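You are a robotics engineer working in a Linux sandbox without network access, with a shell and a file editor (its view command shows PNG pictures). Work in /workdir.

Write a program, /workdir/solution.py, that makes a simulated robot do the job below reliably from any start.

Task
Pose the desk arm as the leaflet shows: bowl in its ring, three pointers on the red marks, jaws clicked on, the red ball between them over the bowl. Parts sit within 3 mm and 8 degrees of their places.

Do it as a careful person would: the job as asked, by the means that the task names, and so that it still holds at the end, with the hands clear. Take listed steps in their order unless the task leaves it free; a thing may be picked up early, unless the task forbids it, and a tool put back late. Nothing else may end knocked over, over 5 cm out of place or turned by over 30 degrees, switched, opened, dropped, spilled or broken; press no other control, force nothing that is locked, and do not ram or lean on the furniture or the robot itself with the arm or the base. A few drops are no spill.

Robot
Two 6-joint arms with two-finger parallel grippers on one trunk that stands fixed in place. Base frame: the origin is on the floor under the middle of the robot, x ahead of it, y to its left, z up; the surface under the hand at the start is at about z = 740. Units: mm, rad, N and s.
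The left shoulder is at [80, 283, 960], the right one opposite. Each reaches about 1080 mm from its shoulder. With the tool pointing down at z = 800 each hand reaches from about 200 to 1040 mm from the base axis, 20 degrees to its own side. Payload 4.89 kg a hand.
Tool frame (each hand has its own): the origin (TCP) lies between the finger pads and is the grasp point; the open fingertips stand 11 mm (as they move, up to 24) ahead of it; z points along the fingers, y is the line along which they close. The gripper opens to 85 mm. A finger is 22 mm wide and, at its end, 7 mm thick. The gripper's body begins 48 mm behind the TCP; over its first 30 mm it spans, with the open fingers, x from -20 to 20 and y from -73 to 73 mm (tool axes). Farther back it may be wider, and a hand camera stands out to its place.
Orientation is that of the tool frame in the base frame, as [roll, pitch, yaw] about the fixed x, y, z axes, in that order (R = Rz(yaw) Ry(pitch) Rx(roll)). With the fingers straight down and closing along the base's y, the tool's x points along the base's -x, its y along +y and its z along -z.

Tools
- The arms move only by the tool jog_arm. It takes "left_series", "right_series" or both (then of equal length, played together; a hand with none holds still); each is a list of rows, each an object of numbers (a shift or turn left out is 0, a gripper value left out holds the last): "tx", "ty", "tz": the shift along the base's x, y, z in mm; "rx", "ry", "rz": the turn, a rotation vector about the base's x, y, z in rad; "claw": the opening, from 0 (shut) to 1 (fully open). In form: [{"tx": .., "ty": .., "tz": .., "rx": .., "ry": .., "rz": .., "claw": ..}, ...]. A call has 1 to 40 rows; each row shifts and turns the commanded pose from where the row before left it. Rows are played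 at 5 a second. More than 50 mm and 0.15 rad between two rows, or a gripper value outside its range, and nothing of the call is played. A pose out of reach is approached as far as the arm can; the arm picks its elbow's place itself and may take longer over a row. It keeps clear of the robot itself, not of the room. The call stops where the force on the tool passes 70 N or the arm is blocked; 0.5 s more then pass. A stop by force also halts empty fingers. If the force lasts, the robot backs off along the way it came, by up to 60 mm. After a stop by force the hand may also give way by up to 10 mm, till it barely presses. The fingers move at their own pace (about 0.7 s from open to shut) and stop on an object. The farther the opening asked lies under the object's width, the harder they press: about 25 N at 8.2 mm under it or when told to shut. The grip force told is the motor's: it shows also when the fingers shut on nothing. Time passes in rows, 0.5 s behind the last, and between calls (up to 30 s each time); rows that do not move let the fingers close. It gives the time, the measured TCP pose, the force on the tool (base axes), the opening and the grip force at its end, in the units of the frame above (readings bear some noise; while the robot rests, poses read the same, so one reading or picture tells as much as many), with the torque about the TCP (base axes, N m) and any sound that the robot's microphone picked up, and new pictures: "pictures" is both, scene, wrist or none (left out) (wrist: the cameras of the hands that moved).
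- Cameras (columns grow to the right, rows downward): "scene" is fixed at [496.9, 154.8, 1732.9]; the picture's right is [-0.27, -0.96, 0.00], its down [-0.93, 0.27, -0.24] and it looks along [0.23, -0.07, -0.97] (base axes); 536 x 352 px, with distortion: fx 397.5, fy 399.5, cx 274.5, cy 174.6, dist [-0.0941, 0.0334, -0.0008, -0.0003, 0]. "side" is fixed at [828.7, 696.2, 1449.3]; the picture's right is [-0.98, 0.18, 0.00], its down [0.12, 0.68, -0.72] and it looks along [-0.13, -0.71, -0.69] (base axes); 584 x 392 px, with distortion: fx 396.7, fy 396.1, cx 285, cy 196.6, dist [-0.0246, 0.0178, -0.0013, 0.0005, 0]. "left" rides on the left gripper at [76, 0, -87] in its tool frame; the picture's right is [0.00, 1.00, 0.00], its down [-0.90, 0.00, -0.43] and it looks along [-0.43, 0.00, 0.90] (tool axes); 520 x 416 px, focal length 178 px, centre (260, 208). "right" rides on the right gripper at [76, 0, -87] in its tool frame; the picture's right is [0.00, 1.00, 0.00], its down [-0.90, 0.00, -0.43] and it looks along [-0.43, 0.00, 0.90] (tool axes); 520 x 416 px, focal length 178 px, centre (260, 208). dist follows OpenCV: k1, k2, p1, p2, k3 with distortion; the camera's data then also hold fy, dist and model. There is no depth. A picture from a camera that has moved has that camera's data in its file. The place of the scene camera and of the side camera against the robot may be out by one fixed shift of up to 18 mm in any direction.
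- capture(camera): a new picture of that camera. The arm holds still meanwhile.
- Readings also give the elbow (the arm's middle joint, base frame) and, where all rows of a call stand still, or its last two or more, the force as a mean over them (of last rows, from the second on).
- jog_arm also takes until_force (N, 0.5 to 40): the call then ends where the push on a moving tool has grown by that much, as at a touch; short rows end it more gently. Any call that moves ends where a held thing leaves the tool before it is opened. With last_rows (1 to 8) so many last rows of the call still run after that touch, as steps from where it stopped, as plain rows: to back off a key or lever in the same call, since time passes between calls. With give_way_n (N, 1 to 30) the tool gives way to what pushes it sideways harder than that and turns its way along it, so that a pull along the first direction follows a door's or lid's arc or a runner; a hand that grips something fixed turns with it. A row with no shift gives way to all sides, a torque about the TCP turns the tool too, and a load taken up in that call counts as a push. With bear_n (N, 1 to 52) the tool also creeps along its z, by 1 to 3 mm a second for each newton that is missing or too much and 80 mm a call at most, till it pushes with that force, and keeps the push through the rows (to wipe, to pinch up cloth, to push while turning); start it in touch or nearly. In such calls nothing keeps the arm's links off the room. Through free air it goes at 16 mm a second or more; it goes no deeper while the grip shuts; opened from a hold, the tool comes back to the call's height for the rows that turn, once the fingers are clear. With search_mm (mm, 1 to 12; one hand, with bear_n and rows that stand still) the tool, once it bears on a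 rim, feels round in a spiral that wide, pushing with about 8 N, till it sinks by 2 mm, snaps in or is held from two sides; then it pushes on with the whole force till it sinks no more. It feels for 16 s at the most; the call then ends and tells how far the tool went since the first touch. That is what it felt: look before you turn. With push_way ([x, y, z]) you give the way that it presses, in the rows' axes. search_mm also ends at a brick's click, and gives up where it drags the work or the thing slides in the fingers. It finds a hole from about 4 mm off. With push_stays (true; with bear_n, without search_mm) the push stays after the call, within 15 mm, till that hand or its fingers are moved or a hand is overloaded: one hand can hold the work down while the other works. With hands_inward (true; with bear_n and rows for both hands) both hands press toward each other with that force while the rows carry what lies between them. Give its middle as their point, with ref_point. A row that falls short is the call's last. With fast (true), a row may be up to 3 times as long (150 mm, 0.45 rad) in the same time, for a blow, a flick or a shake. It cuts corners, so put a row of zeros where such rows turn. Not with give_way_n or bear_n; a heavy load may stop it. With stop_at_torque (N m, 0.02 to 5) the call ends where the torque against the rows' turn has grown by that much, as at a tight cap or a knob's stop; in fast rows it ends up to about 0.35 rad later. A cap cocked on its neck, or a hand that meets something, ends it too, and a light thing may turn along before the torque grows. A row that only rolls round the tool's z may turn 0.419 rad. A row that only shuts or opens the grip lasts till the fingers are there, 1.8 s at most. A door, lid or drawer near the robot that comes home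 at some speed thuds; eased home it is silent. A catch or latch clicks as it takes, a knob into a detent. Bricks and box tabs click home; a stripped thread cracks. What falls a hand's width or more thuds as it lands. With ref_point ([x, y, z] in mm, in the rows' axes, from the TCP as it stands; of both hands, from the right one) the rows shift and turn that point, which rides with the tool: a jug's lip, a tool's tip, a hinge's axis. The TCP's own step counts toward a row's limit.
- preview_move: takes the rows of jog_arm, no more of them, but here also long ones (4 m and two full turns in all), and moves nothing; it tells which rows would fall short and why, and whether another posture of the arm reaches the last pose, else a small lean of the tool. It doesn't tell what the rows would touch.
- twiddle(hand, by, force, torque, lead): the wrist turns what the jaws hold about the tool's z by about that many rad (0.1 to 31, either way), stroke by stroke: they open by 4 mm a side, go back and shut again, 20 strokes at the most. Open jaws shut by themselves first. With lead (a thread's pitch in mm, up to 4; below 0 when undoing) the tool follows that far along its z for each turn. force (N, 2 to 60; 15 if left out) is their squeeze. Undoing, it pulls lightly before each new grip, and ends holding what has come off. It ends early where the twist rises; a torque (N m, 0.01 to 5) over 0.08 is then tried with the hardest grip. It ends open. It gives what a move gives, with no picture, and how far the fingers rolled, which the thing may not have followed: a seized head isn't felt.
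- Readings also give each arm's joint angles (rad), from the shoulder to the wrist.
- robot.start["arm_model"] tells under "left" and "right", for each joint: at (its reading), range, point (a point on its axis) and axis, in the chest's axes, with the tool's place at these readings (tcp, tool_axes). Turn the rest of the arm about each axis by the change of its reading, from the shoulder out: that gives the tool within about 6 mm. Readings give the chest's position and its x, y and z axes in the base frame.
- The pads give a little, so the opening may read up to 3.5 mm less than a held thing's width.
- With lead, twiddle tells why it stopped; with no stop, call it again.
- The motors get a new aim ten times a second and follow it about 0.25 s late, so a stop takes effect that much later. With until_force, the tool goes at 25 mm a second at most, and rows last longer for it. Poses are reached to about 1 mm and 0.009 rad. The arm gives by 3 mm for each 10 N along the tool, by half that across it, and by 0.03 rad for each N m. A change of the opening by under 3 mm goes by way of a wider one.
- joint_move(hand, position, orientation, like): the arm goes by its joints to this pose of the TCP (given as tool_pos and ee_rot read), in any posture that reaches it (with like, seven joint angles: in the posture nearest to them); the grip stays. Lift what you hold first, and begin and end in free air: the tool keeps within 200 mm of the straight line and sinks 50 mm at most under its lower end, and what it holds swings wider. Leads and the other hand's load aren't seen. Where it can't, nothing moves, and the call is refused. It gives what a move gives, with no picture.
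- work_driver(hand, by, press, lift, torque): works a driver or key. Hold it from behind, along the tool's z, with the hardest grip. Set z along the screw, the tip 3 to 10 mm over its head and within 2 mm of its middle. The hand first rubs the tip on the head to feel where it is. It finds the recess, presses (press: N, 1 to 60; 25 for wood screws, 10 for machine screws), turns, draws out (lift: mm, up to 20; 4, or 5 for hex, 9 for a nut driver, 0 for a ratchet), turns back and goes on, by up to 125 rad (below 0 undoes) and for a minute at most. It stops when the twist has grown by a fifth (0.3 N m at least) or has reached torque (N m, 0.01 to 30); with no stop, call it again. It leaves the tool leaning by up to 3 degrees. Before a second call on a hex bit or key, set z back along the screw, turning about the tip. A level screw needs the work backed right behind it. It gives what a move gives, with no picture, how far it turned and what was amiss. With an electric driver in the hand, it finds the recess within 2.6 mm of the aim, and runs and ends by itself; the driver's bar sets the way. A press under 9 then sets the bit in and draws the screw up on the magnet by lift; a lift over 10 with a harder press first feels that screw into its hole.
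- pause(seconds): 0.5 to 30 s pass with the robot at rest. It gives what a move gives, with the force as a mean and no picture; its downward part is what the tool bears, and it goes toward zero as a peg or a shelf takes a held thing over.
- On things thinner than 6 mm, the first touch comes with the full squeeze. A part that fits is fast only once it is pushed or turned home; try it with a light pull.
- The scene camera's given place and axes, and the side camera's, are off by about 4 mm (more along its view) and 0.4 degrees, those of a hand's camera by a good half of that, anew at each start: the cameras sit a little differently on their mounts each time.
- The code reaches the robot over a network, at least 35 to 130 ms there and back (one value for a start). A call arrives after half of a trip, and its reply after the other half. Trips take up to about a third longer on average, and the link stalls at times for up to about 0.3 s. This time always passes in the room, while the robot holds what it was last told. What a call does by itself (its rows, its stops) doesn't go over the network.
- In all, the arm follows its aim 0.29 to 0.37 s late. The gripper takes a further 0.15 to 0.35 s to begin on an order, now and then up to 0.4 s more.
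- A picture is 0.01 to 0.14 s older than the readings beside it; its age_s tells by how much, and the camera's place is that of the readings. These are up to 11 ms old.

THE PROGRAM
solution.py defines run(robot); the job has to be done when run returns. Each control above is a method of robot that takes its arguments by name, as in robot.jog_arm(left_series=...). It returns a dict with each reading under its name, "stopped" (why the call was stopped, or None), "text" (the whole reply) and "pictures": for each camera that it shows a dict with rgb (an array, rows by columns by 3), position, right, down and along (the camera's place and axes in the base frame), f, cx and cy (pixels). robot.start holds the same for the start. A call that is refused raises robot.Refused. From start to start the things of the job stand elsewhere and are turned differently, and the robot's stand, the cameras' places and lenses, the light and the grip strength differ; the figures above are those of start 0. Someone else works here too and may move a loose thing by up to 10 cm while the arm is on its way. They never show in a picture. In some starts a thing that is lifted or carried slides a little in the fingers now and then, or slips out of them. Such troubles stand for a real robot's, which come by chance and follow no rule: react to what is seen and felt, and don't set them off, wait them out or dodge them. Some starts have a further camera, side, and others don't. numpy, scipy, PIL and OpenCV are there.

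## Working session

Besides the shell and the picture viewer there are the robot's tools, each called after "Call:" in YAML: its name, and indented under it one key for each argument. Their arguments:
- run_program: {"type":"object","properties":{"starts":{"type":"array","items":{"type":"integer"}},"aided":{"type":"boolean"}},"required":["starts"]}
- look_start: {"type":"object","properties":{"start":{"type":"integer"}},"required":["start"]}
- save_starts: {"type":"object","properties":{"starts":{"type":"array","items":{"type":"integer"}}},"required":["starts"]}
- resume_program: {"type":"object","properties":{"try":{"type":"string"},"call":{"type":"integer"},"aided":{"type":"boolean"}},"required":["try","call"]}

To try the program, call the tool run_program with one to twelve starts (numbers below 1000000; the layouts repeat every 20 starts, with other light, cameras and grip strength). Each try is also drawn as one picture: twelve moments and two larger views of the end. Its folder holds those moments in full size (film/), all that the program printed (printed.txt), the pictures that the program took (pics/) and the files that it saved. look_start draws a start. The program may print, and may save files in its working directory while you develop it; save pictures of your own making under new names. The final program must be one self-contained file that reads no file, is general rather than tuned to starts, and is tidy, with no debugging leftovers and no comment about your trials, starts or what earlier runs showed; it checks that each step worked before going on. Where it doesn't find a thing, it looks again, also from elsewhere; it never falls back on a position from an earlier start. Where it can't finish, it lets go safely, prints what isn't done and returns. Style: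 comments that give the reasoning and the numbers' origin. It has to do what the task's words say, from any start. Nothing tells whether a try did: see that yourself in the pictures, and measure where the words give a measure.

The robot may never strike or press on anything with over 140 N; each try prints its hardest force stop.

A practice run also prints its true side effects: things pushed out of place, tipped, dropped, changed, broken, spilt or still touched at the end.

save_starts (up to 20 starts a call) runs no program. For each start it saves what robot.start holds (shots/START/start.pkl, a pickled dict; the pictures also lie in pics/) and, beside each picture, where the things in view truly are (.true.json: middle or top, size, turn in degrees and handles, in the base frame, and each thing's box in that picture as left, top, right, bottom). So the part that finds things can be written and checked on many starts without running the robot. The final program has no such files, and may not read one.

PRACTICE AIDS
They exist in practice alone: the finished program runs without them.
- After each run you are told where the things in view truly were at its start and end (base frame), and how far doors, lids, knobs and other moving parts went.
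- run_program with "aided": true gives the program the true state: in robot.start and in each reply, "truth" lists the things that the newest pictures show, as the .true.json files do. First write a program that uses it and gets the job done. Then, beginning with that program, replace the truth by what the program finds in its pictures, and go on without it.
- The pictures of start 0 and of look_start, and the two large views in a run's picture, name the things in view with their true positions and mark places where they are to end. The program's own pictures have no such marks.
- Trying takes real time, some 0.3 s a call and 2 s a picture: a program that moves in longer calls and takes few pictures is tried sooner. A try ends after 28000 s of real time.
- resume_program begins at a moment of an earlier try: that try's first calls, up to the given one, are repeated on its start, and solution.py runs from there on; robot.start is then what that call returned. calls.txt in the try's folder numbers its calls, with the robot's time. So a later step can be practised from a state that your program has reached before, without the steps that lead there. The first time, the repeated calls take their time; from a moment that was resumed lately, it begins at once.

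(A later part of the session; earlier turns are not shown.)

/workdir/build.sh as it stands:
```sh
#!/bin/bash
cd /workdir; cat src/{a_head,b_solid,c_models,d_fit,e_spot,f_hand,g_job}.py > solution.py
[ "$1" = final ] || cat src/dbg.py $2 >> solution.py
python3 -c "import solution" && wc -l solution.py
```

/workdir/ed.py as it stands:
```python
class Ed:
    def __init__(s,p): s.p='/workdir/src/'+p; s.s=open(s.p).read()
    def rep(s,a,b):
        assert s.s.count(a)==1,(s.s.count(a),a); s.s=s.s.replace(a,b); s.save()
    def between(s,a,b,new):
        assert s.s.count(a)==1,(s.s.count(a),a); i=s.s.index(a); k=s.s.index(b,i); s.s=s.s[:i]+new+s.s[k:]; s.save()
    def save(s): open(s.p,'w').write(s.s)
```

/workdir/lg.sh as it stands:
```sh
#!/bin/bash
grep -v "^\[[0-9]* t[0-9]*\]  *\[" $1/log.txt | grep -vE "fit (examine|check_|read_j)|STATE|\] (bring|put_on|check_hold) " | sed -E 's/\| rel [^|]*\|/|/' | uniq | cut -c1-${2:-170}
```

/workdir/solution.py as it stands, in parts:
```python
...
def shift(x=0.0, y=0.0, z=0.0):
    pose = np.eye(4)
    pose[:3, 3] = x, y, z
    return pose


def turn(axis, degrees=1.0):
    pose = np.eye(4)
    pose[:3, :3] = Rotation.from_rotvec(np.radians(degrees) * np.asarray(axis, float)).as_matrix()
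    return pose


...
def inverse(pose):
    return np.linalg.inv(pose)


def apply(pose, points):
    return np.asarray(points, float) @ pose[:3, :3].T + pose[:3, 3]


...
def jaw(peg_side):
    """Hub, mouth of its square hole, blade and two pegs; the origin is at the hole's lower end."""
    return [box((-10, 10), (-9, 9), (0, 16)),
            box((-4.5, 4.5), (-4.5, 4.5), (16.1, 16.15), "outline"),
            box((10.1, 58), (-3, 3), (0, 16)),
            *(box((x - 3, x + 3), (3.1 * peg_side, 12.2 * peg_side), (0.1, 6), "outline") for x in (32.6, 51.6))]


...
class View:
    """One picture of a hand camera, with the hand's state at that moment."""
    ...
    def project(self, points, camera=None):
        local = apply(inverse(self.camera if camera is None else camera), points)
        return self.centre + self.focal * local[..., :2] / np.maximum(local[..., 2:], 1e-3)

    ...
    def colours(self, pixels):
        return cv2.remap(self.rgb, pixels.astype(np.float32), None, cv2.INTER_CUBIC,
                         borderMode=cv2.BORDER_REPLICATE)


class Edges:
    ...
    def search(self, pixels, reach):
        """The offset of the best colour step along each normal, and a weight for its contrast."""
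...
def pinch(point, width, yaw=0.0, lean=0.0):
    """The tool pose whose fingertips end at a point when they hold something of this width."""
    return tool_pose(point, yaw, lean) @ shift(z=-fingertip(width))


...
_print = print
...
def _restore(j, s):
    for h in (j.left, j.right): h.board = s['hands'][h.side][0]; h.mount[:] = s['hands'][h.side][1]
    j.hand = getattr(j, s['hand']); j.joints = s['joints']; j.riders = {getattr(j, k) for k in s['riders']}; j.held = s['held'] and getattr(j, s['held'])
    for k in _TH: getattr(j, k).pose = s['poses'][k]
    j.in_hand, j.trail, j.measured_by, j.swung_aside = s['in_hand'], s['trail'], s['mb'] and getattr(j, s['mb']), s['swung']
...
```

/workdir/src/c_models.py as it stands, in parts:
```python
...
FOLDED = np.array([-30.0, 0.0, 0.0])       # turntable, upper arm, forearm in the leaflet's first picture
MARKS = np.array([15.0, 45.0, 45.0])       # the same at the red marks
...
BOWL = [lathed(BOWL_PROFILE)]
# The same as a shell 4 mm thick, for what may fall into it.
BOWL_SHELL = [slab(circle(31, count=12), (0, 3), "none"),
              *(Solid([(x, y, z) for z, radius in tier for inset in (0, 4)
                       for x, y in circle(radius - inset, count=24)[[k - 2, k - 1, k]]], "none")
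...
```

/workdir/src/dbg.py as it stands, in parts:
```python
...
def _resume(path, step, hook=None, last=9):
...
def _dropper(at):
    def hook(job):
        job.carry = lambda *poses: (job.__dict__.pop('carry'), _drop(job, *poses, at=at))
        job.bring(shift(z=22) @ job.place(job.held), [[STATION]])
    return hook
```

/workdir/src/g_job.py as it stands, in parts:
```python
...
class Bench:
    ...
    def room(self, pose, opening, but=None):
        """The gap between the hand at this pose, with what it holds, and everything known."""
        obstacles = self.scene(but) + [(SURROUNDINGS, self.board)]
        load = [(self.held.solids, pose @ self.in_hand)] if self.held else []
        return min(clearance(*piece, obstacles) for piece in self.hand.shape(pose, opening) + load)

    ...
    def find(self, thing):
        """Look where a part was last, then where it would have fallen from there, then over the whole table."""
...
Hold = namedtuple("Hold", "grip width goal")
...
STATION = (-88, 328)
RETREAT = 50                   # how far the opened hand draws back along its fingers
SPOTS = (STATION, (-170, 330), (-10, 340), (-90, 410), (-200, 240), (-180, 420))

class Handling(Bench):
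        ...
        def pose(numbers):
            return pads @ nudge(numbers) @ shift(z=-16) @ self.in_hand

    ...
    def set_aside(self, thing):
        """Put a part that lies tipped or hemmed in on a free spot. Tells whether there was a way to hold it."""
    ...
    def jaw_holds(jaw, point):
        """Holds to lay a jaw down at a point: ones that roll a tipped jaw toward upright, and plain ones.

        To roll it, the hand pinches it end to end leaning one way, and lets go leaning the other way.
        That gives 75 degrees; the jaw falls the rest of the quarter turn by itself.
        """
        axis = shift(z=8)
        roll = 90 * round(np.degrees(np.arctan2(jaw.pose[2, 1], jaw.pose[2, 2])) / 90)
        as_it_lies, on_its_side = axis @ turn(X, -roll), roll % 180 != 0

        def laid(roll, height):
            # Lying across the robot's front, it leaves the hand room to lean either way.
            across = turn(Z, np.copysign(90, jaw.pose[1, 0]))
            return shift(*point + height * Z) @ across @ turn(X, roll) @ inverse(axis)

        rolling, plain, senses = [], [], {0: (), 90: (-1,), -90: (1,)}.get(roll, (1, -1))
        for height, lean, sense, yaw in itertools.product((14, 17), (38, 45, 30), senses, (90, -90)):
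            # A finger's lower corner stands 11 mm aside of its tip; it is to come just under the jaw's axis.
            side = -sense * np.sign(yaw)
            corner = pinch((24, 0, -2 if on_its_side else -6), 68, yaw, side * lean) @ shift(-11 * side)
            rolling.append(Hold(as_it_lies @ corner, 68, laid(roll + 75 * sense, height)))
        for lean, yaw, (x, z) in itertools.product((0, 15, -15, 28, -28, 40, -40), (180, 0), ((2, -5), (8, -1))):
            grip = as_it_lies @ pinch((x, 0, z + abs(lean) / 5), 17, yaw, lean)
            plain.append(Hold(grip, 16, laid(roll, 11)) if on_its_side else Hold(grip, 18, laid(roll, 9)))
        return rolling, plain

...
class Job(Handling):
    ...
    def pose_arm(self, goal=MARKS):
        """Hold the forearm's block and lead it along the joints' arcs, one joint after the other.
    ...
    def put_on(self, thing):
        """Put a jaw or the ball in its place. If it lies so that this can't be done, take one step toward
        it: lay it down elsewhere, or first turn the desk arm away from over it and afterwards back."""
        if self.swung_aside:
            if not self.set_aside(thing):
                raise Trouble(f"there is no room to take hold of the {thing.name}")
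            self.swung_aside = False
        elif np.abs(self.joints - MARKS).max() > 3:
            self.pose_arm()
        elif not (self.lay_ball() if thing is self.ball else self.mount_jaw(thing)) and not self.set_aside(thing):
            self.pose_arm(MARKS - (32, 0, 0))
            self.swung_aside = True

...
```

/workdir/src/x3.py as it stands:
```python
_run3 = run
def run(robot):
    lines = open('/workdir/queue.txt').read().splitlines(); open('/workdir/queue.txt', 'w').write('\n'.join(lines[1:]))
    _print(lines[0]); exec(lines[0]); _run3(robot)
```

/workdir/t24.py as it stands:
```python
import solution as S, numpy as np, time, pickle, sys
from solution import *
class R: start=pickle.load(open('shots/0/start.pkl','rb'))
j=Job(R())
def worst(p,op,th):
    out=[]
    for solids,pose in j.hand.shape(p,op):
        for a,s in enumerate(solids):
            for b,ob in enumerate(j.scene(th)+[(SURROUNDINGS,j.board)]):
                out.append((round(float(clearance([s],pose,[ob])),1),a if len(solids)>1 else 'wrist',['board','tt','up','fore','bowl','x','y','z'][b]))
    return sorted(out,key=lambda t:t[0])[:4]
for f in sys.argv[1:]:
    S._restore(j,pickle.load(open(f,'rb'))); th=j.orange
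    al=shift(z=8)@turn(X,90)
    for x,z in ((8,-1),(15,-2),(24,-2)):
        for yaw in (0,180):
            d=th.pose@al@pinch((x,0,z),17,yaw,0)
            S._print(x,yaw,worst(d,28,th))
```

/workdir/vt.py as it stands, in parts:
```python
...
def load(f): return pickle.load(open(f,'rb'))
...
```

```bash
cd /workdir; python3 - <<'E'
from ed import Ed
g=Ed('g_job.py')
g.rep("(180, 0), ((2, -5), (8, -1))):","(180, 0), ((2, -5), (8, -1), (15, -1))):")
g.rep('''        if self.swung_aside:
            if not self.set_aside(thing):''','''        if self.swung_aside:
            self.find(self.bowl)
            if not self.set_aside(thing):''')
g.rep("self.pose_arm(MARKS - (32, 0, 0))","self.pose_arm(np.r_[FOLDED[0], MARKS[1:]])")
c=Ed('c_models.py')
c.rep("# The same as a shell 4 mm thick, for what may fall into it.","# The same as a shell, for what may fall into it. It is drawn thin: brushed from inside, the light bowl gives way.")
c.rep("for inset in (0, 4)","for inset in (0, 0.5)")
E
cat > queue.txt <<'E'
_resume('019_start12/s6.pkl', 3, None, 4)
E
./build.sh dev src/x3.py; python3 t24.py runs/019_start12/s78.pkl; grep -n " 32[6-9]\.[0-9] s" runs/019_start12/calls.txt
```

```text
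1371 solution.py
8 0 [(2.0, 5, 'bowl'), (7.3, 1, 'board'), (8.0, 1, 'bowl'), (8.4, 2, 'board')]
8 180 [(-16.9, 9, 'fore'), (2.0, 6, 'bowl'), (4.0, 9, 'up'), (7.3, 2, 'board')]
15 0 [(2.4, 5, 'bowl'), (5.8, 1, 'board'), (6.6, 1, 'bowl'), (6.9, 2, 'board')]
15 180 [(-23.9, 9, 'fore'), (-3.0, 9, 'up'), (2.4, 6, 'bowl'), (5.8, 2, 'board')]
24 0 [(-2.1, 5, 'bowl'), (4.3, 6, 'bowl'), (5.2, 1, 'board'), (6.1, 1, 'bowl')]
24 180 [(-26.5, 9, 'fore'), (-6.5, 9, 'up'), (-2.1, 6, 'bowl'), (4.3, 5, 'bowl')]
200:200 327.8 s jog_arm
201:201 328.0 s preview_move
```

Call:
resume_program:
  try: "019_start12"
  call: 200
  aided: true

```text
start 12: the program ran to its end; ended at 764 s after 223 calls; force stops 0; side effects: none; picture: runs/020_start12/film.png
truly, at the start (base frame, mm): target bowl middle [694.0, -457.0, 778.0], turned 85.0 degrees; red trial ball middle [865.0, 155.0, 758.0], turned 90.0 degrees; orange jaw middle [587.0, 41.0, 748.0], turned 107.0 degrees; white jaw middle [794.0, 131.0, 748.0], turned 124.0 degrees; arm turntable middle [764.0, -205.0, 794.0], turned to -30.0 degrees (shut -60.0, open 75.0); upper arm link middle [801.0, -141.0, 810.0], turned to -0.0 degrees (shut -5.0, open 100.0); forearm link middle [842.0, -71.0, 809.0], turned to 0.0 degrees (shut -20.0, open 90.0); white bus lead middle [753.0, 580.0, 743.0]
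truly, at the end (base frame, mm): target bowl middle [714.0, -14.0, 786.0], turned 91.0 degrees; red trial ball middle [865.0, 155.0, 758.0], turned 90.0 degrees; orange jaw middle [716.0, -14.0, 763.0], turned -44.0 degrees; white jaw middle [794.0, 131.0, 748.0], turned 124.0 degrees
truly, parts that move: arm turntable turns from -60 (shut) to 75 (open) degrees: -30 at the start, -30 to 15.2 on the way, -29.7 at the end; upper arm link turns from -5 (shut) to 100 (open) degrees: -0 at the start, -0 to 45.7 on the way, 45 at the end; forearm link turns from -20 (shut) to 90 (open) degrees: 0 at the start, 0 to 45.7 on the way, 45.1 at the end
_resume('019_start12/s6.pkl', 3, None, 4)
[81] Trouble: there is no room to take hold of the orange jaw
[95] Trouble: there is no room to take hold of the orange jaw
[109] Trouble: there is no room to take hold of the orange jaw
[123] Trouble: there is no room to take hold of the orange jaw
[137] Trouble: there is no room to take hold of the orange jaw
[151] Trouble: there is no room to take hold of the orange jaw
[165] Trouble: there is no room to take hold of the orange jaw
[179] Trouble: there is no room to take hold of the orange jaw
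[193] Trouble: there is no room to take hold of the orange jaw
[207] Trouble: there is no room to take hold of the orange jaw
[221] Trouble: there is no room to take hold of the orange jaw
[221] Not done: click the orange jaw on
[223] real 399 cpu 110 pics 60
```

```bash
cd /workdir; ./lg.sh runs/020_start12 | head -50
```

```text
[13 t368] examine orange jaw True [713.21  10.54 754.56] rpy [ -0.1   1.  -71.6] | true [716.0, -14.0, 763.0] -44.0 25
[13 t368] seated orange jaw False 
[13 t368] pick orange jaw  NONE
[13 t368] set_aside orange jaw False 
[36 t430] lead  right [15.17 45.71 45.54] F [-0.5 -3.6 -0.2] M [-0.04 -0.08 -0.05]
[52 t449] lead  right [-29.98  44.98  45.04] F [ 0.2 -3.   1. ] M [-0.37  0.11  0.24]
[54 t454] pose_arm  
[75 t478] examine orange jaw True [708.59   8.64 756.17] rpy [-18.8   1.7 -72.4] | true [716.0, -14.0, 763.0] -44.0 25
[75 t478] seated orange jaw False 
[81 t503] examine bowl True [713.49 -14.66 747.89] rpy [-0.1  0.6  0.2] | true [714.0, -14.0, 786.0] 91.0 0
[81 t503] pick orange jaw  NONE
[81 t503] set_aside orange jaw False 
[81 t503] Trouble: there is no room to take hold of the orange jaw
[89 t518] examine orange jaw True [708.08   8.59 756.86] rpy [-21.3   2.3 -72.4] | true [716.0, -14.0, 763.0] -44.0 25
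[89 t518] seated orange jaw False 
[95 t527] examine bowl True [713.48 -15.15 747.89] rpy [-0.5  0.5  0.2] | true [714.0, -14.0, 786.0] 91.0 0
[95 t527] pick orange jaw  NONE
[95 t527] set_aside orange jaw False 
[95 t527] Trouble: there is no room to take hold of the orange jaw
[103 t541] examine orange jaw True [708.05   8.76 756.  ] rpy [-22.3   2.1 -72.3] | true [716.0, -14.0, 763.0] -44.0 25
[103 t541] seated orange jaw False 
[109 t551] examine bowl True [713.25 -14.78 748.18] rpy [-0.2  0.8  0.2] | true [714.0, -14.0, 786.0] 91.0 0
[109 t551] pick orange jaw  NONE
[109 t551] set_aside orange jaw False 
[109 t551] Trouble: there is no room to take hold of the orange jaw
[117 t565] examine orange jaw True [707.79   8.54 756.48] rpy [-22.1   2.2 -72.3] | true [716.0, -14.0, 763.0] -44.0 25
[117 t565] seated orange jaw False 
[123 t574] examine bowl True [713.42 -14.79 747.91] rpy [-0.2  0.5  0.2] | true [714.0, -14.0, 786.0] 91.0 0
[123 t574] pick orange jaw  NONE
[123 t574] set_aside orange jaw False 
[123 t574] Trouble: there is no room to take hold of the orange jaw
[131 t589] examine orange jaw True [707.67   8.68 756.6 ] rpy [-22.6   2.6 -72. ] | true [716.0, -14.0, 763.0] -44.0 25
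[131 t589] seated orange jaw False 
[137 t614] examine bowl True [713.4 -14.8 747.8] rpy [-0.2  0.6  0.2] | true [714.0, -14.0, 786.0] 91.0 0
[137 t614] pick orange jaw  NONE
[137 t614] set_aside orange jaw False 
[137 t614] Trouble: there is no room to take hold of the orange jaw
[145 t629] examine orange jaw True [708.09   8.62 756.01] rpy [-22.3   2.2 -72.3] | true [716.0, -14.0, 763.0] -44.0 25
[145 t629] seated orange jaw False 
[151 t638] examine bowl True [713.48 -14.72 748.12] rpy [-0.2  0.6  0.2] | true [714.0, -14.0, 786.0] 91.0 0
[151 t638] pick orange jaw  NONE
[151 t638] set_aside orange jaw False 
[151 t638] Trouble: there is no room to take hold of the orange jaw
[159 t653] examine orange jaw True [707.98   8.51 756.13] rpy [-22.6   2.2 -72.3] | true [716.0, -14.0, 763.0] -44.0 25
[159 t653] seated orange jaw False 
[165 t662] examine bowl True [713.94 -15.28 747.76] rpy [-0.6  0.1  0.2] | true [714.0, -14.0, 786.0] 91.0 0
[165 t662] pick orange jaw  NONE
[165 t662] set_aside orange jaw False 
[165 t662] Trouble: there is no room to take hold of the orange jaw
[173 t676] examine orange jaw True [707.72   8.26 756.95] rpy [-22.5   2.5 -72.1] | true [716.0, -14.0, 763.0] -44.0 25
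```

```bash
cd /workdir; python3 - <<'E'
from ed import Ed
g=Ed('g_job.py')
g.between('''        axis = shift(z=8)
        roll = 90''','    def ball_holds','''        axis, roll = shift(z=8), np.degrees(np.arctan2(jaw.pose[2, 1], jaw.pose[2, 2]))
        # The fingers close level; a jaw that leans on something lies flat on their pads afterwards.
        level, quarters = axis @ turn(X, -roll), round(roll / 90)

        def laid(roll, height):
            # Lying across the robot's front, it leaves the hand room to lean either way.
            across = turn(Z, np.copysign(90, jaw.pose[1, 0]))
            return shift(*point + height * Z) @ across @ turn(X, roll) @ inverse(axis)

        rolling, plain, senses = [], [], {0: (), 1: (-1,), -1: (1,)}.get(quarters, (1, -1))
        for height, lean, sense, yaw in itertools.product((14, 17), (38, 45, 30), senses, (90, -90)):
            # A finger's lower corner stands 11 mm aside of its tip; it is to come just under the jaw's axis.
            side = -sense * np.sign(yaw)
            corner = pinch((24, 0, -2 if quarters % 2 else -6), 68, yaw, side * lean) @ shift(-11 * side)
            rolling.append(Hold(level @ corner, 68, laid(roll + 75 * sense, height)))
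        for lean, yaw, (x, z) in itertools.product((0, 15, -15, 28, -28, 40, -40), (180, 0),
                                                   ((2, -5), (8, -1), (15, -1))):
            grip = level @ pinch((x, 0, z + abs(lean) / 5), 17, yaw, lean)
            plain.append(Hold(grip, 17, laid(roll, 11 if quarters % 2 else 9)))
        return rolling, plain

''')
E
cat > queue.txt <<'E'
_resume('020_start12/s54.pkl', 3, lambda j: setattr(j, 'swung_aside', True), 4)
E
./build.sh dev src/x3.py; cat > t25.py <<'E'
import solution as S, numpy as np, time, pickle, sys
from solution import *
class R: start=pickle.load(open('shots/0/start.pkl','rb'))
j=Job(R())
for f in sys.argv[1:]:
    S._restore(j,pickle.load(open(f,'rb'))); th=j.orange
    _,H=j.jaw_holds(th,apply(j.board,(*STATION,0)))
    for n,h in enumerate(H[:18]):
        d=th.pose@h.grip; ab=d@shift(z=-45)
        S._print(n,[round(float(j.room(p,29,th)),1) for p in (d,d@shift(z=-20),ab,shift(z=40)@ab)],round(j.room(h.goal@h.grip,h.width+7,th),1))
E
python3 t25.py runs/020_start12/s89.pkl; grep -E " 45[3-5]\.[0-9] s" runs/020_start12/calls.txt; grep STATE runs/020_start12/log.txt | head -5
```

```text
1372 solution.py
0 [-4.3, 2.0, 17.6, 20.0] 4.3
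1 [-0.5, 5.8, 20.0, 20.0] 8.3
2 [2.6, 8.9, 20.0, 20.0] 8.3
3 [-4.3, 2.0, 17.6, 20.0] 4.3
4 [-0.5, 5.8, 20.0, 20.0] 8.3
5 [2.6, 8.9, 20.0, 20.0] 8.3
6 [2.4, -1.2, -6.7, 12.8] 4.4
7 [-1.4, -5.7, -7.6, 17.5] 8.4
8 [-6.5, -10.9, -12.7, 17.5] 8.4
9 [-8.7, -5.7, 7.4, 20.0] 4.4
10 [-7.8, 1.1, 13.5, 20.0] 8.4
11 [-8.5, 0.5, 18.8, 20.0] 8.4
12 [-8.7, -5.7, 7.4, 20.0] 4.4
13 [-7.8, 1.1, 13.5, 20.0] 8.4
14 [-8.5, 0.5, 18.8, 20.0] 8.4
15 [2.4, 6.6, 13.5, 20.0] 4.4
16 [1.8, 1.8, 17.3, 20.0] 8.4
17 [-4.9, -2.2, 17.6, 20.0] 8.4
254 453.7 s jog_arm
255 454.0 s preview_move
[1 t329] STATE seated orange jaw
[13 t368] STATE put_on orange jaw
[13 t368] STATE pose_arm 
[54 t454] STATE seated orange jaw
[75 t478] STATE put_on orange jaw
```

Call:
resume_program:
  try: "020_start12"
  call: 254
  aided: true

```text
start 12: the program ran to its end; ended at 710 s after 155 calls; force stops 0; side effects: none; picture: runs/021_start12/film.png
truly, at the start (base frame, mm): target bowl middle [694.0, -457.0, 778.0], turned 85.0 degrees; red trial ball middle [865.0, 155.0, 758.0], turned 90.0 degrees; orange jaw middle [587.0, 41.0, 748.0], turned 107.0 degrees; white jaw middle [794.0, 131.0, 748.0], turned 124.0 degrees; arm turntable middle [764.0, -205.0, 794.0], turned to -30.0 degrees (shut -60.0, open 75.0); upper arm link middle [801.0, -141.0, 810.0], turned to -0.0 degrees (shut -5.0, open 100.0); forearm link middle [842.0, -71.0, 809.0], turned to 0.0 degrees (shut -20.0, open 90.0); white bus lead middle [753.0, 580.0, 743.0]
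truly, at the end (base frame, mm): target bowl middle [714.0, -14.0, 786.0], turned 91.0 degrees; red trial ball middle [865.0, 155.0, 758.0], turned 90.0 degrees; orange jaw middle [698.0, -36.0, 879.0], turned 136.0 degrees; white jaw middle [794.0, 131.0, 748.0], turned 124.0 degrees
truly, parts that move: arm turntable turns from -60 (shut) to 75 (open) degrees: -30 at the start, -30 to 16 on the way, 15.9 at the end; upper arm link turns from -5 (shut) to 100 (open) degrees: -0 at the start, -0 to 45.7 on the way, 44.4 at the end; forearm link turns from -20 (shut) to 90 (open) degrees: 0 at the start, 0 to 45.7 on the way, 45.2 at the end
_resume('020_start12/s54.pkl', 3, lambda j: setattr(j, 'swung_aside', True), 4)
[155] real 236 cpu 34 pics 26
```

```bash
cd /workdir; ./lg.sh runs/021_start12 | head -40
```

```text
[22 t478] examine orange jaw True [708.92   8.95 755.55] rpy [-19.    1.7 -72.7] | true [716.0, -14.0, 763.0] -44.0 25
[22 t478] seated orange jaw False 
[28 t504] examine bowl True [714.34 -14.28 747.9 ] rpy [ 0.4 -0.5  0.2] | true [714.0, -14.0, 786.0] 91.0 0
[28 t504] pick orange jaw  NONE
[39 t519] pick orange jaw  [ 5.32 -2.59 35.9 ] rpy [160.6  15.1 180. ] op 19.0
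[52 t539] lower  [ 0.61 -0.48  0.95] F [-0.8 -0.1  2.5]
[54 t543] set_aside orange jaw True 
[60 t553] examine orange jaw True [677.63 121.98 740.55] rpy [  0.1  -0.1 -91.2] | true [675.0, 99.0, 748.0] -61.0 0
[60 t553] seated orange jaw False 
[80 t590] lead  right [-29.9   44.92  45.27] F [-0.9 -2.  -0.4] M [ 0.26 -0.28  0.  ]
[86 t600] lead  right [15.06 44.74 44.93] F [ 1.6  2.2 -0.3] M [-0.14 -0.1   0.16]
[88 t605] pose_arm  
[105 t631] examine orange jaw True [677.63 121.87 740.43] rpy [  0.4  -0.2 -91.2] | true [675.0, 99.0, 748.0] -61.0 0
[105 t631] seated orange jaw False 
[117 t649] pick orange jaw  [-1.9   0.09 26.96] rpy [-179.9   -0.1   -0. ] op 18.0
[136 t680]     jog_arm None ['heard: snap']
[136 t680] lower  [-0.17  0.04 -0.62] F [ 0.3 -1.4 -0.1]
[153 t704] examine orange jaw True [704.37 -59.05 871.86] rpy [ -0.6   1.1 105.9] | true [698.0, -36.0, 879.0] 136.0 1
[153 t704] seated orange jaw True 
[155 t710] real 236 cpu 34 pics 26
```

```bash
cd /workdir; python3 - <<'E'
from ed import Ed
g=Ed('g_job.py')
g.rep("SPOTS = (STATION, (-170, 330), (-10, 340), (-90, 410), (-200, 240), (-180, 420))","SPOTS = ((-88, 355), (-170, 340), (-10, 355), (-90, 430), (-200, 240), (-180, 430))")
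g.rep("axis, roll = shift(z=8), np","middle, roll = shift(24, 0, 8), np")
g.rep("level, quarters = axis @ turn(X, -roll)","level, quarters = middle @ turn(X, -roll)")
g.rep("@ turn(X, roll) @ inverse(axis)","@ turn(X, roll) @ inverse(middle)")
g.rep("corner = pinch((24, 0, -2","corner = pinch((0, 0, -2")
g.rep("((2, -5), (8, -1), (15, -1))):","((-22, -5), (-16, -1), (-9, -1))):")
E
cat > queue.txt <<'E'
_resume('014_start12/s256.pkl', 4, _dropper(0.99), 5)
_resume('014_start12/s256.pkl', 4, _dropper(0.62), 5)
_resume('014_start12/s256.pkl', 4, _dropper(0.86), 5)
E
./build.sh dev src/x3.py
```

```text
1372 solution.py
```

Call:
resume_program:
  try: "014_start12"
  call: 256
  aided: true

```text
start 12: the program ran to its end; ended at 890 s after 292 calls; force stops 0; side effects: none; picture: runs/022_start12/film.png
truly, at the start (base frame, mm): target bowl middle [694.0, -457.0, 778.0], turned 85.0 degrees; red trial ball middle [865.0, 155.0, 758.0], turned 90.0 degrees; orange jaw middle [587.0, 41.0, 748.0], turned 107.0 degrees; white jaw middle [794.0, 131.0, 748.0], turned 124.0 degrees; arm turntable middle [764.0, -205.0, 794.0], turned to -30.0 degrees (shut -60.0, open 75.0); upper arm link middle [801.0, -141.0, 810.0], turned to -0.0 degrees (shut -5.0, open 100.0); forearm link middle [842.0, -71.0, 809.0], turned to 0.0 degrees (shut -20.0, open 90.0); white bus lead middle [753.0, 580.0, 743.0]
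truly, at the end (base frame, mm): target bowl middle [712.0, -10.0, 786.0], turned 89.0 degrees; red trial ball middle [865.0, 155.0, 758.0], turned 90.0 degrees; orange jaw middle [701.0, -35.0, 879.0], turned 135.0 degrees; white jaw middle [734.0, -27.0, 879.0], turned 136.0 degrees
truly, parts that move: arm turntable turns from -60 (shut) to 75 (open) degrees: -30 at the start, -30 to 15.4 on the way, 15.2 at the end; upper arm link turns from -5 (shut) to 100 (open) degrees: -0 at the start, -0 to 45.7 on the way, 44.7 at the end; forearm link turns from -20 (shut) to 90 (open) degrees: 0 at the start, 0 to 46 on the way, 45.9 at the end
_resume('014_start12/s256.pkl', 4, _dropper(0.99), 5)
[4] Trouble (hook): dropped at [-22.83 157.87 181.47] rpy [-179.9    2.   104.9]
[99] Trouble: the left hand ended 76 mm from its aim: stopped in row 17 (left hand): the held thing left the tool; 
[292] real 379 cpu 47 pics 54
```

Call:
resume_program:
  try: "014_start12"
  call: 256
  aided: true

```text
start 12: the program ran to its end; ended at 579 s after 105 calls; force stops 0; side effects: none; picture: runs/023_start12/film.png
truly, at the start (base frame, mm): target bowl middle [694.0, -457.0, 778.0], turned 85.0 degrees; red trial ball middle [865.0, 155.0, 758.0], turned 90.0 degrees; orange jaw middle [587.0, 41.0, 748.0], turned 107.0 degrees; white jaw middle [794.0, 131.0, 748.0], turned 124.0 degrees; arm turntable middle [764.0, -205.0, 794.0], turned to -30.0 degrees (shut -60.0, open 75.0); upper arm link middle [801.0, -141.0, 810.0], turned to -0.0 degrees (shut -5.0, open 100.0); forearm link middle [842.0, -71.0, 809.0], turned to 0.0 degrees (shut -20.0, open 90.0); white bus lead middle [753.0, 580.0, 743.0]
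truly, at the end (base frame, mm): target bowl middle [714.0, -12.0, 786.0], turned 89.0 degrees; red trial ball middle [865.0, 155.0, 758.0], turned 90.0 degrees; orange jaw middle [702.0, -35.0, 878.0], turned 135.0 degrees; white jaw middle [736.0, -27.0, 878.0], turned 134.0 degrees
truly, parts that move: arm turntable turns from -60 (shut) to 75 (open) degrees: -30 at the start, -30 to 14.9 on the way, 14.7 at the end; upper arm link turns from -5 (shut) to 100 (open) degrees: -0 at the start, -0 to 45.1 on the way, 44.7 at the end; forearm link turns from -20 (shut) to 90 (open) degrees: 0 at the start, 0 to 46.6 on the way, 46.6 at the end
_resume('014_start12/s256.pkl', 4, _dropper(0.62), 5)
[4] Trouble (hook): dropped at [-56.46 245.15 180.67] rpy [-179.7    1.9  104.9]
[105] real 101 cpu 9 pics 15
```

Call:
resume_program:
  try: "014_start12"
  call: 256
  aided: true

```text
start 12: the program ran to its end; ended at 776 s after 235 calls; force stops 0; side effects: none; picture: runs/024_start12/film.png
truly, at the start (base frame, mm): target bowl middle [694.0, -457.0, 778.0], turned 85.0 degrees; red trial ball middle [865.0, 155.0, 758.0], turned 90.0 degrees; orange jaw middle [587.0, 41.0, 748.0], turned 107.0 degrees; white jaw middle [794.0, 131.0, 748.0], turned 124.0 degrees; arm turntable middle [764.0, -205.0, 794.0], turned to -30.0 degrees (shut -60.0, open 75.0); upper arm link middle [801.0, -141.0, 810.0], turned to -0.0 degrees (shut -5.0, open 100.0); forearm link middle [842.0, -71.0, 809.0], turned to 0.0 degrees (shut -20.0, open 90.0); white bus lead middle [753.0, 580.0, 743.0]
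truly, at the end (base frame, mm): target bowl middle [713.0, -14.0, 786.0], turned 86.0 degrees; red trial ball middle [865.0, 155.0, 758.0], turned 90.0 degrees; orange jaw middle [700.0, -35.0, 879.0], turned 135.0 degrees; white jaw middle [734.0, -27.0, 879.0], turned 135.0 degrees
truly, parts that move: arm turntable turns from -60 (shut) to 75 (open) degrees: -30 at the start, -30.1 to 15.4 on the way, 15.3 at the end; upper arm link turns from -5 (shut) to 100 (open) degrees: -0 at the start, -0 to 45.2 on the way, 44.6 at the end; forearm link turns from -20 (shut) to 90 (open) degrees: 0 at the start, 0 to 46 on the way, 45.8 at the end
_resume('014_start12/s256.pkl', 4, _dropper(0.86), 5)
[4] Trouble (hook): dropped at [-23.72 159.38 180.77] rpy [-179.8    2.   105.1]
[97] Trouble: the fingers shut to 8 mm on the white jaw
[235] real 235 cpu 27 pics 47
```

```bash
cd /workdir; for r in 022 023 024; do echo == $r; ./lg.sh runs/${r}_start12 150 | grep -vE "seated|lead|pose_arm"; done; cat > queue.txt <<'E'
_resume('014_start12/s364.pkl', 6, _dropper(0.3))
_resume('014_start12/s364.pkl', 6, _dropper(0.62))
_resume('014_start12/s364.pkl', 6, _dropper(0.82))
E
```

```text
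== 022
[3 t418]     jog_arm None ['heard: thud']
[4 t419] Trouble (hook): dropped at [-22.83 157.87 181.47] rpy [-179.9    2.   104.9]
[18 t447] examine white jaw True [689.93 -19.46 752.96] rpy [ 0.3  0.8 26. ] | true [711.0, -11.0, 760.0] -4.0 180
[18 t447] pick white jaw  NONE
[18 t447] set_aside white jaw False 
[79 t539] examine white jaw True [689.99 -19.88 769.  ] rpy [179.2  -0.2  25.8] | true [711.0, -11.0, 760.0] -4.0 180
[85 t554] examine bowl True [711.77  -9.68 747.92] rpy [-0.1  0.4  0.2] | true [712.0, -9.0, 786.0] 89.0 0
[85 t554] pick white jaw  NONE
[97 t573] pick white jaw  [-4.36 -0.65 14.91] rpy [-0.9 14.9 -0.1] op 17.9
[99 t578]     jog_arm stopped in row 17 (left hand): the held thing left the tool; the commanded pose is now the measured one ['heard: thud']
[99 t578] Trouble: the left hand ended 76 mm from its aim: stopped in row 17 (left hand): the held thing left the tool; the commanded pose is now the 
[113 t605] examine white jaw True [683.99 105.36 755.38] rpy [179.4   0.   72.4] | true [692.0, 127.0, 748.0] 42.0 180
[119 t614] examine bowl True [711.32 -11.07 748.04] rpy [-1.   0.9  0.2] | true [712.0, -10.0, 786.0] 89.0 0
[131 t632] pick white jaw  [  2.63 -23.89   5.81] rpy [37.6 -0.2 90.1] op 68.0
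[147 t656] lower  [0.13 0.55 0.56] F [-0.5 -0.7  2.6]
[149 t660] set_aside white jaw True 
[155 t667] examine white jaw True [685.85 126.99 753.66] rpy [-108.6   -0.    93.7] | true [677.0, 149.0, 749.0] 83.0 109
[204 t748] examine white jaw True [685.9  127.14 753.42] rpy [-109.    -0.1   93.8] | true [677.0, 149.0, 749.0] 83.0 109
[216 t771] pick white jaw  [-1.04 23.72 17.37] rpy [109.2   0.2 -90.1] op 68.0
[234 t797] lower  [ 0.33 -0.06 -1.08] F [-0.5 -0.7  2.6]
[236 t801] set_aside white jaw True 
[242 t811] examine white jaw True [677.79 125.38 739.65] rpy [-0.8 -0.2 81.5] | true [679.0, 148.0, 748.0] 111.0 0
[254 t833] pick white jaw  [-2.18 -0.06 27.54] rpy [179.9   0.    0.4] op 18.1
[273 t860]     jog_arm None ['heard: snap']
[273 t860] lower  [ 0.19  0.63 -0.34] F [-0.4  0.6  0.8]
[290 t883] examine white jaw True [742.59 -48.8  871.37] rpy [  0.1   0.9 106.2] | true [734.0, -27.0, 879.0] 136.0 1
[292 t890] real 379 cpu 47 pics 54
== 023
[3 t417]     jog_arm None ['heard: thud']
[4 t418] Trouble (hook): dropped at [-56.46 245.15 180.67] rpy [-179.7    1.9  104.9]
[18 t445] examine white jaw True [669.24  72.23 739.95] rpy [ 1.  -0.4 52.9] | true [681.0, 91.0, 748.0] 83.0 0
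[18 t445] pick white jaw  NONE
[30 t469] pick white jaw  [-1.7  -0.07 38.94] rpy [-179.1   27.9   -0.1] op 17.9
[46 t490] lower  [-0.05 -0.17 -1.47] F [ 0.   0.4 -0.8]
[48 t495] set_aside white jaw True 
[54 t502] examine white jaw True [676.46 124.7  739.81] rpy [-0.3  0.  90.1] | true [674.0, 148.0, 748.0] 120.0 0
[66 t521] pick white jaw  [-1.54  0.47 27.59] rpy [179.9   0.1  -0.3] op 18.3
[86 t550]     jog_arm None ['heard: snap']
[86 t550] lower  [ 0.62  0.56 -0.3 ] F [-1.3  2.6  1.2]
[103 t572] examine white jaw True [744.28 -48.45 870.25] rpy [ -0.1   1.7 104.8] | true [736.0, -27.0, 878.0] 134.0 2
[105 t579] real 101 cpu 9 pics 15
== 024
[3 t417]     jog_arm None ['heard: thud']
[4 t419] Trouble (hook): dropped at [-23.72 159.38 180.77] rpy [-179.8    2.   105.1]
[18 t445] examine white jaw True [721.65 -36.25 755.84] rpy [-11.9  -0.   94.1] | true [716.0, -14.0, 762.0] 123.0 12
[18 t445] pick white jaw  NONE
[18 t445] set_aside white jaw False 
[79 t532] examine white jaw True [722.27 -36.41 755.33] rpy [-15.5  -1.2  94. ] | true [716.0, -14.0, 762.0] 123.0 12
[85 t540] examine bowl True [714.08 -13.45 747.97] rpy [0.1 0.5 0.2] | true [714.0, -13.0, 786.0] 88.0 0
[85 t540] pick white jaw  NONE
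[97 t558] Trouble: the fingers shut to 8 mm on the white jaw
[105 t571] examine white jaw True [717.98 -37.76 756.11] rpy [-19.5  -2.2  82.9] | true [717.0, -15.0, 763.0] 111.0 20
[111 t580] examine bowl True [711.97 -14.35 747.92] rpy [-0.3  0.6  0.2] | true [712.0, -14.0, 786.0] 87.0 0
[111 t580] pick white jaw  NONE
[122 t596] pick white jaw  [-14.95   3.02  31.37] rpy [160.8   0.1  -0.1] op 19.6
[136 t617] lower  [-0.54  0.33  2.07] F [ 0.1 -0.2  2.7]
[138 t622] set_aside white jaw True 
[144 t630] examine white jaw True [676.17 125.78 739.89] rpy [-1.2 -0.3 85.8] | true [675.0, 149.0, 748.0] 115.0 0
[188 t705] examine white jaw True [676.18 125.88 739.9 ] rpy [-0.6 -0.3 85.8] | true [675.0, 149.0, 748.0] 115.0 0
[197 t719] pick white jaw  [-2.27 -0.18 27.68] rpy [-180.    -0.2    0.4] op 18.0
[216 t746]     jog_arm None ['heard: snap']
[216 t746] lower  [-0.25  0.93 -0.5 ] F [-0.2  1.3 -0.7]
[233 t769] examine white jaw True [742.52 -48.49 871.19] rpy [ -0.1   1.  105.8] | true [734.0, -27.0, 879.0] 135.0 1
[235 t776] real 235 cpu 27 pics 47
```

Call:
resume_program:
  try: "014_start12"
  call: 364
  aided: true

```text
start 12: the program ran to its end; ended at 673 s after 62 calls; force stops 0; side effects: none; picture: runs/025_start12/film.png
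truly, at the start (base frame, mm): target bowl middle [694.0, -457.0, 778.0], turned 85.0 degrees; red trial ball middle [865.0, 155.0, 758.0], turned 90.0 degrees; orange jaw middle [587.0, 41.0, 748.0], turned 107.0 degrees; white jaw middle [794.0, 131.0, 748.0], turned 124.0 degrees; arm turntable middle [764.0, -205.0, 794.0], turned to -30.0 degrees (shut -60.0, open 75.0); upper arm link middle [801.0, -141.0, 810.0], turned to -0.0 degrees (shut -5.0, open 100.0); forearm link middle [842.0, -71.0, 809.0], turned to 0.0 degrees (shut -20.0, open 90.0); white bus lead middle [753.0, 580.0, 743.0]
truly, at the end (base frame, mm): target bowl middle [714.0, -12.0, 786.0], turned 89.0 degrees; red trial ball middle [713.0, -13.0, 888.0], turned 159.0 degrees; orange jaw middle [701.0, -35.0, 881.0], turned 135.0 degrees; white jaw middle [735.0, -27.0, 881.0], turned 136.0 degrees
truly, parts that move: arm turntable turns from -60 (shut) to 75 (open) degrees: -30 at the start, -30 to 15.1 on the way, 15 at the end; upper arm link turns from -5 (shut) to 100 (open) degrees: -0 at the start, -0 to 45.3 on the way, 45 at the end; forearm link turns from -20 (shut) to 90 (open) degrees: 0 at the start, 0 to 46.4 on the way, 45.6 at the end
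_resume('014_start12/s364.pkl', 6, _dropper(0.3))
[4] Trouble (hook): dropped at [-38.06 337.96  57.57] rpy [-180.    -0.2 -103. ]
[62] real 132 cpu 7 pics 13
```

```bash
cd /workdir; ./lg.sh runs/025_start12 150 | grep -vE "seated|lead|pose_arm" | head -5; grep -E "fit examine" runs/022_start12/log.txt | awk '{print $1,$(NF)}' | tr '\n' ' ' | cut -c1-900
```

```text
[4 t587] Trouble (hook): dropped at [-38.06 337.96  57.57] rpy [-180.    -0.2 -103. ]
[18 t606] examine red ball True [760.3  135.96 753.06] rpy [ 0. -0. -0.] | true [760.0, 136.0, 753.0] 143.0 26
[26 t619] pick red ball  [-0.18  0.25 16.74] rpy [180.    0.3 179.9] op 25.8
[37 t634] lower  [-0.32  0.09  1.3 ] F [ 0.4 -1.2  0.4]
[54 t658] examine red ball True [713.62 -13.62 889.54] rpy [ -0.    0.7 105.3] | true [713.0, -13.0, 888.0] 159.0 21
[12 0.20 [12 0.19 [12 0.88 [18 0.87 [79 0.84 [79 0.83 [79 0.84 [79 0.84 [79 0.04 [79 0.03 [79 0.84 [79 0.84 [79 0.37 [79 0.34 [79 0.92 [85 0.97 [107 0.11 [107 0.08 [107 0.82 [107 0.82 [107 0.50 [107 0.41 [107 0.82 [107 0.82 [107 0.47 [107 0.44 [107 0.94 [113 0.93 [119 0.96 [155 0.91 [204 0.92 [242 0.49 [242 0.47 [242 0.96 [290 0.95 
```

Call:
resume_program:
  try: "014_start12"
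  call: 364
  aided: true

```text
start 12: the program ran to its end; ended at 745 s after 102 calls; force stops 0; side effects: none; picture: runs/026_start12/film.png
truly, at the start (base frame, mm): target bowl middle [694.0, -457.0, 778.0], turned 85.0 degrees; red trial ball middle [865.0, 155.0, 758.0], turned 90.0 degrees; orange jaw middle [587.0, 41.0, 748.0], turned 107.0 degrees; white jaw middle [794.0, 131.0, 748.0], turned 124.0 degrees; arm turntable middle [764.0, -205.0, 794.0], turned to -30.0 degrees (shut -60.0, open 75.0); upper arm link middle [801.0, -141.0, 810.0], turned to -0.0 degrees (shut -5.0, open 100.0); forearm link middle [842.0, -71.0, 809.0], turned to 0.0 degrees (shut -20.0, open 90.0); white bus lead middle [753.0, 580.0, 743.0]
truly, at the end (base frame, mm): target bowl middle [714.0, -12.0, 786.0], turned 89.0 degrees; red trial ball middle [713.0, -13.0, 889.0], turned -148.0 degrees; orange jaw middle [701.0, -36.0, 881.0], turned 135.0 degrees; white jaw middle [734.0, -28.0, 881.0], turned 136.0 degrees
truly, parts that move: arm turntable turns from -60 (shut) to 75 (open) degrees: -30 at the start, -30 to 15.3 on the way, 15.2 at the end; upper arm link turns from -5 (shut) to 100 (open) degrees: -0 at the start, -0 to 45.1 on the way, 45.1 at the end; forearm link turns from -20 (shut) to 90 (open) degrees: 0 at the start, 0 to 45.7 on the way, 45.6 at the end
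_resume('014_start12/s364.pkl', 6, _dropper(0.62))
[4] Trouble (hook): dropped at [-89.   329.73 164.97] rpy [179.9  -0.4 -74.9]
[102] real 111 cpu 11 pics 19
```

Call:
resume_program:
  try: "014_start12"
  call: 364
  aided: true

```text
start 12: the program ran to its end; ended at 750 s after 96 calls; force stops 0; side effects: none; picture: runs/027_start12/film.png
truly, at the start (base frame, mm): target bowl middle [694.0, -457.0, 778.0], turned 85.0 degrees; red trial ball middle [865.0, 155.0, 758.0], turned 90.0 degrees; orange jaw middle [587.0, 41.0, 748.0], turned 107.0 degrees; white jaw middle [794.0, 131.0, 748.0], turned 124.0 degrees; arm turntable middle [764.0, -205.0, 794.0], turned to -30.0 degrees (shut -60.0, open 75.0); upper arm link middle [801.0, -141.0, 810.0], turned to -0.0 degrees (shut -5.0, open 100.0); forearm link middle [842.0, -71.0, 809.0], turned to 0.0 degrees (shut -20.0, open 90.0); white bus lead middle [753.0, 580.0, 743.0]
truly, at the end (base frame, mm): target bowl middle [714.0, -12.0, 786.0], turned 89.0 degrees; red trial ball middle [712.0, -13.0, 888.0], turned -48.0 degrees; orange jaw middle [701.0, -36.0, 881.0], turned 135.0 degrees; white jaw middle [734.0, -28.0, 881.0], turned 136.0 degrees
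truly, parts that move: arm turntable turns from -60 (shut) to 75 (open) degrees: -30 at the start, -30 to 15.3 on the way, 15.2 at the end; upper arm link turns from -5 (shut) to 100 (open) degrees: -0 at the start, -0 to 45.1 on the way, 45 at the end; forearm link turns from -20 (shut) to 90 (open) degrees: 0 at the start, 0 to 45.6 on the way, 45.5 at the end
_resume('014_start12/s364.pkl', 6, _dropper(0.82))
[4] Trouble (hook): dropped at [-64.89 239.5  186.87] rpy [179.6  -0.5 -74.9]
[96] real 123 cpu 13 pics 19
```

```bash
cd /workdir; for r in 026 027; do echo == $r; ./lg.sh runs/${r}_start12 150 | grep -vE "seated|lead|pose_arm"; done;  cat > queue.txt <<'E'
_resume('014_start12/s364.pkl', 6, _dropper(0.9))
E
```

```text
== 026
[4 t588] Trouble (hook): dropped at [-89.   329.73 164.97] rpy [179.9  -0.4 -74.9]
[18 t612] examine red ball True [677.65 122.48 752.81] rpy [0. 0. 0.] | true [677.0, 123.0, 753.0] -164.0 1
[30 t629] pick red ball  [-0.12 -0.33 16.49] rpy [-179.7    0.2  179.8] op 25.9
[42 t647] lower  [0.06 0.16 0.63] F [-0.4  1.3  0.6]
[59 t670] examine red ball True [713.95 -13.34 888.41] rpy [ -0.    1.1 105.3] | true [714.0, -13.0, 887.0] -149.0 5
[59 t670] arm_posed False 
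[94 t729] arm_posed True 
[100 t739] examine bowl True [713.  -11.5 748.6] rpy [-0.   0.   0.2] | true [714.0, -12.0, 786.0] 89.0 0
[100 t739] bowl_placed True 
[102 t745] real 111 cpu 11 pics 19
== 027
[3 t588]     jog_arm None ['heard: thud']
[4 t589] Trouble (hook): dropped at [-64.89 239.5  186.87] rpy [179.6  -0.5 -74.9]
[18 t617] examine red ball True [687.88  77.54 753.  ] rpy [ 0. -0.  0.] | true [688.0, 77.0, 753.0] -156.0 62
[28 t636] pick red ball  [-0.21 -0.11 16.4 ] rpy [179.8  -0.3  89.8] op 26.1
[40 t656] lower  [0.37 0.1  0.94] F [0.1 0.8 0.1]
[57 t680] examine red ball True [713.5  -13.46 889.  ] rpy [ -0.    1.3 105.3] | true [713.0, -13.0, 888.0] -50.0 62
[57 t680] arm_posed False 
[88 t734] arm_posed True 
[94 t744] examine bowl True [712.9  -11.19 748.46] rpy [0.2 0.1 0.2] | true [714.0, -12.0, 786.0] 89.0 0
[94 t744] bowl_placed True 
[96 t750] real 123 cpu 13 pics 19
```

```bash
cd /workdir; cat > t26.py <<'E'
import solution as S, numpy as np, pickle, re, glob
from solution import *
def mk(f):
    p=pickle.load(open(f,'rb')); T=np.eye(4); T[:3,:3]=p['R']; T[:3,3]=p['p']; return View(p,T,p['opening'],p['mount'])
out=[]
for lg in sorted(glob.glob('runs/01[3-9]*/log.txt')+glob.glob('runs/02*/log.txt')):
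    d=lg[:-8]; ns=None; prev=None
    for l in open(lg):
        m=re.search(r'fit examine \[(\d+), (\d+)\]',l)
        if m: ns=m.groups()
        m=re.search(r'examine (orange|white) jaw True \[([^\]]*)\] rpy \[([^\]]*)\].*true \[.*\] (\S+) (\S+)',l)
        if m and l!=prev:
            prev=l; P=shift(*map(float,m[2].split())); P[:3,:3]=Rotation.from_euler('xyz',list(map(float,m[3].split())),True).as_matrix()
            vs=[mk(f'{d}/v{int(n):03d}.pkl') for n in ns]; sol=jaw(-1 if m[1]=='orange' else 1)
            pegs=[s.corners.mean(0) for s in sol[3:]]
            br=lambda p:min(v.colours(v.project(apply(p,pegs))[None]).max(-1).mean() for v in vs)
            out.append((round(float(br(P))),round(float(br(P@shift(z=16)@turn(X,180)))),d[5:],m[1],m[3],m[5],round(P[2,3])))
out.sort(key=lambda o:o[1]/o[0])
for o in out[:14]: S._print(o)
S._print(len(out), np.percentile([o[0] for o in out],[10,50,90]))
E
python3 t26.py
```

```text
(123, 47, '022_start12', 'white', ' 0.3  0.8 26. ', '180', 753)
(186, 142, '014_start11', 'orange', ' -0.2   0.3 105.7', '0', 872)
(170, 170, '022_start12', 'white', '-109.    -0.1   93.8', '109', 753)
(21, 22, '019_start12', 'orange', '-88.3   3.6 -45. ', '90', 762)
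(22, 24, '019_start12', 'orange', '-88.5   3.4 -45.2', '90', 762)
(165, 180, '022_start12', 'white', '-108.6   -0.    93.7', '109', 754)
(19, 21, '019_start12', 'orange', '-88.2   3.7 -45.1', '90', 762)
(19, 22, '019_start12', 'orange', '-88.4   3.8 -45. ', '90', 762)
(21, 25, '019_start12', 'orange', '-88.6   4.1 -44.9', '90', 762)
(20, 24, '019_start12', 'orange', '-88.4   4.  -44.9', '90', 763)
(20, 25, '019_start12', 'orange', '-88.3   3.8 -45. ', '90', 762)
(20, 25, '019_start12', 'orange', '-88.1   3.5 -45.2', '90', 762)
(16, 20, '019_start12', 'orange', '-88.4   3.5 -45.1', '90', 762)
(21, 27, '021_start12', 'orange', '-19.    1.7 -72.7', '25', 756)
95 [18.  33.  47.6]
```

Call:
resume_program:
  try: "014_start12"
  call: 364
  aided: true

```text
start 12: the program ran to its end; ended at 950 s after 214 calls; force stops 0; side effects: none; picture: runs/028_start12/film.png
truly, at the start (base frame, mm): target bowl middle [694.0, -457.0, 778.0], turned 85.0 degrees; red trial ball middle [865.0, 155.0, 758.0], turned 90.0 degrees; orange jaw middle [587.0, 41.0, 748.0], turned 107.0 degrees; white jaw middle [794.0, 131.0, 748.0], turned 124.0 degrees; arm turntable middle [764.0, -205.0, 794.0], turned to -30.0 degrees (shut -60.0, open 75.0); upper arm link middle [801.0, -141.0, 810.0], turned to -0.0 degrees (shut -5.0, open 100.0); forearm link middle [842.0, -71.0, 809.0], turned to 0.0 degrees (shut -20.0, open 90.0); white bus lead middle [753.0, 580.0, 743.0]
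truly, at the end (base frame, mm): target bowl middle [714.0, -13.0, 786.0], turned 89.0 degrees; red trial ball middle [719.0, -36.0, 765.0], turned -160.0 degrees; orange jaw middle [840.0, -40.0, 881.0], turned 90.0 degrees; white jaw middle [869.0, -58.0, 881.0], turned 91.0 degrees
truly, parts that move: arm turntable turns from -60 (shut) to 75 (open) degrees: -30 at the start, -30 to 15.2 on the way, -30 at the end; upper arm link turns from -5 (shut) to 100 (open) degrees: -0 at the start, -0 to 45.1 on the way, 45.1 at the end; forearm link turns from -20 (shut) to 90 (open) degrees: 0 at the start, 0 to 45.6 on the way, 45.5 at the end
_resume('014_start12/s364.pkl', 6, _dropper(0.9))
[4] Trouble (hook): dropped at [-52.33 193.93 187.57] rpy [179.7  -0.4 -75. ]
[72] Trouble: there is no room to take hold of the red ball
[86] Trouble: there is no room to take hold of the red ball
[100] Trouble: there is no room to take hold of the red ball
[114] Trouble: there is no room to take hold of the red ball
[128] Trouble: there is no room to take hold of the red ball
[142] Trouble: there is no room to take hold of the red ball
[156] Trouble: there is no room to take hold of the red ball
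[170] Trouble: there is no room to take hold of the red ball
[182] Trouble: there is no room to take hold of the red ball
[196] Trouble: there is no room to take hold of the red ball
[210] Trouble: there is no room to take hold of the red ball
[212] Not done: lay the red ball between the jaws
[212] Not done: check the pointers with the ball on
[212] Not done: check the bowl
[214] real 268 cpu 45 pics 55
```

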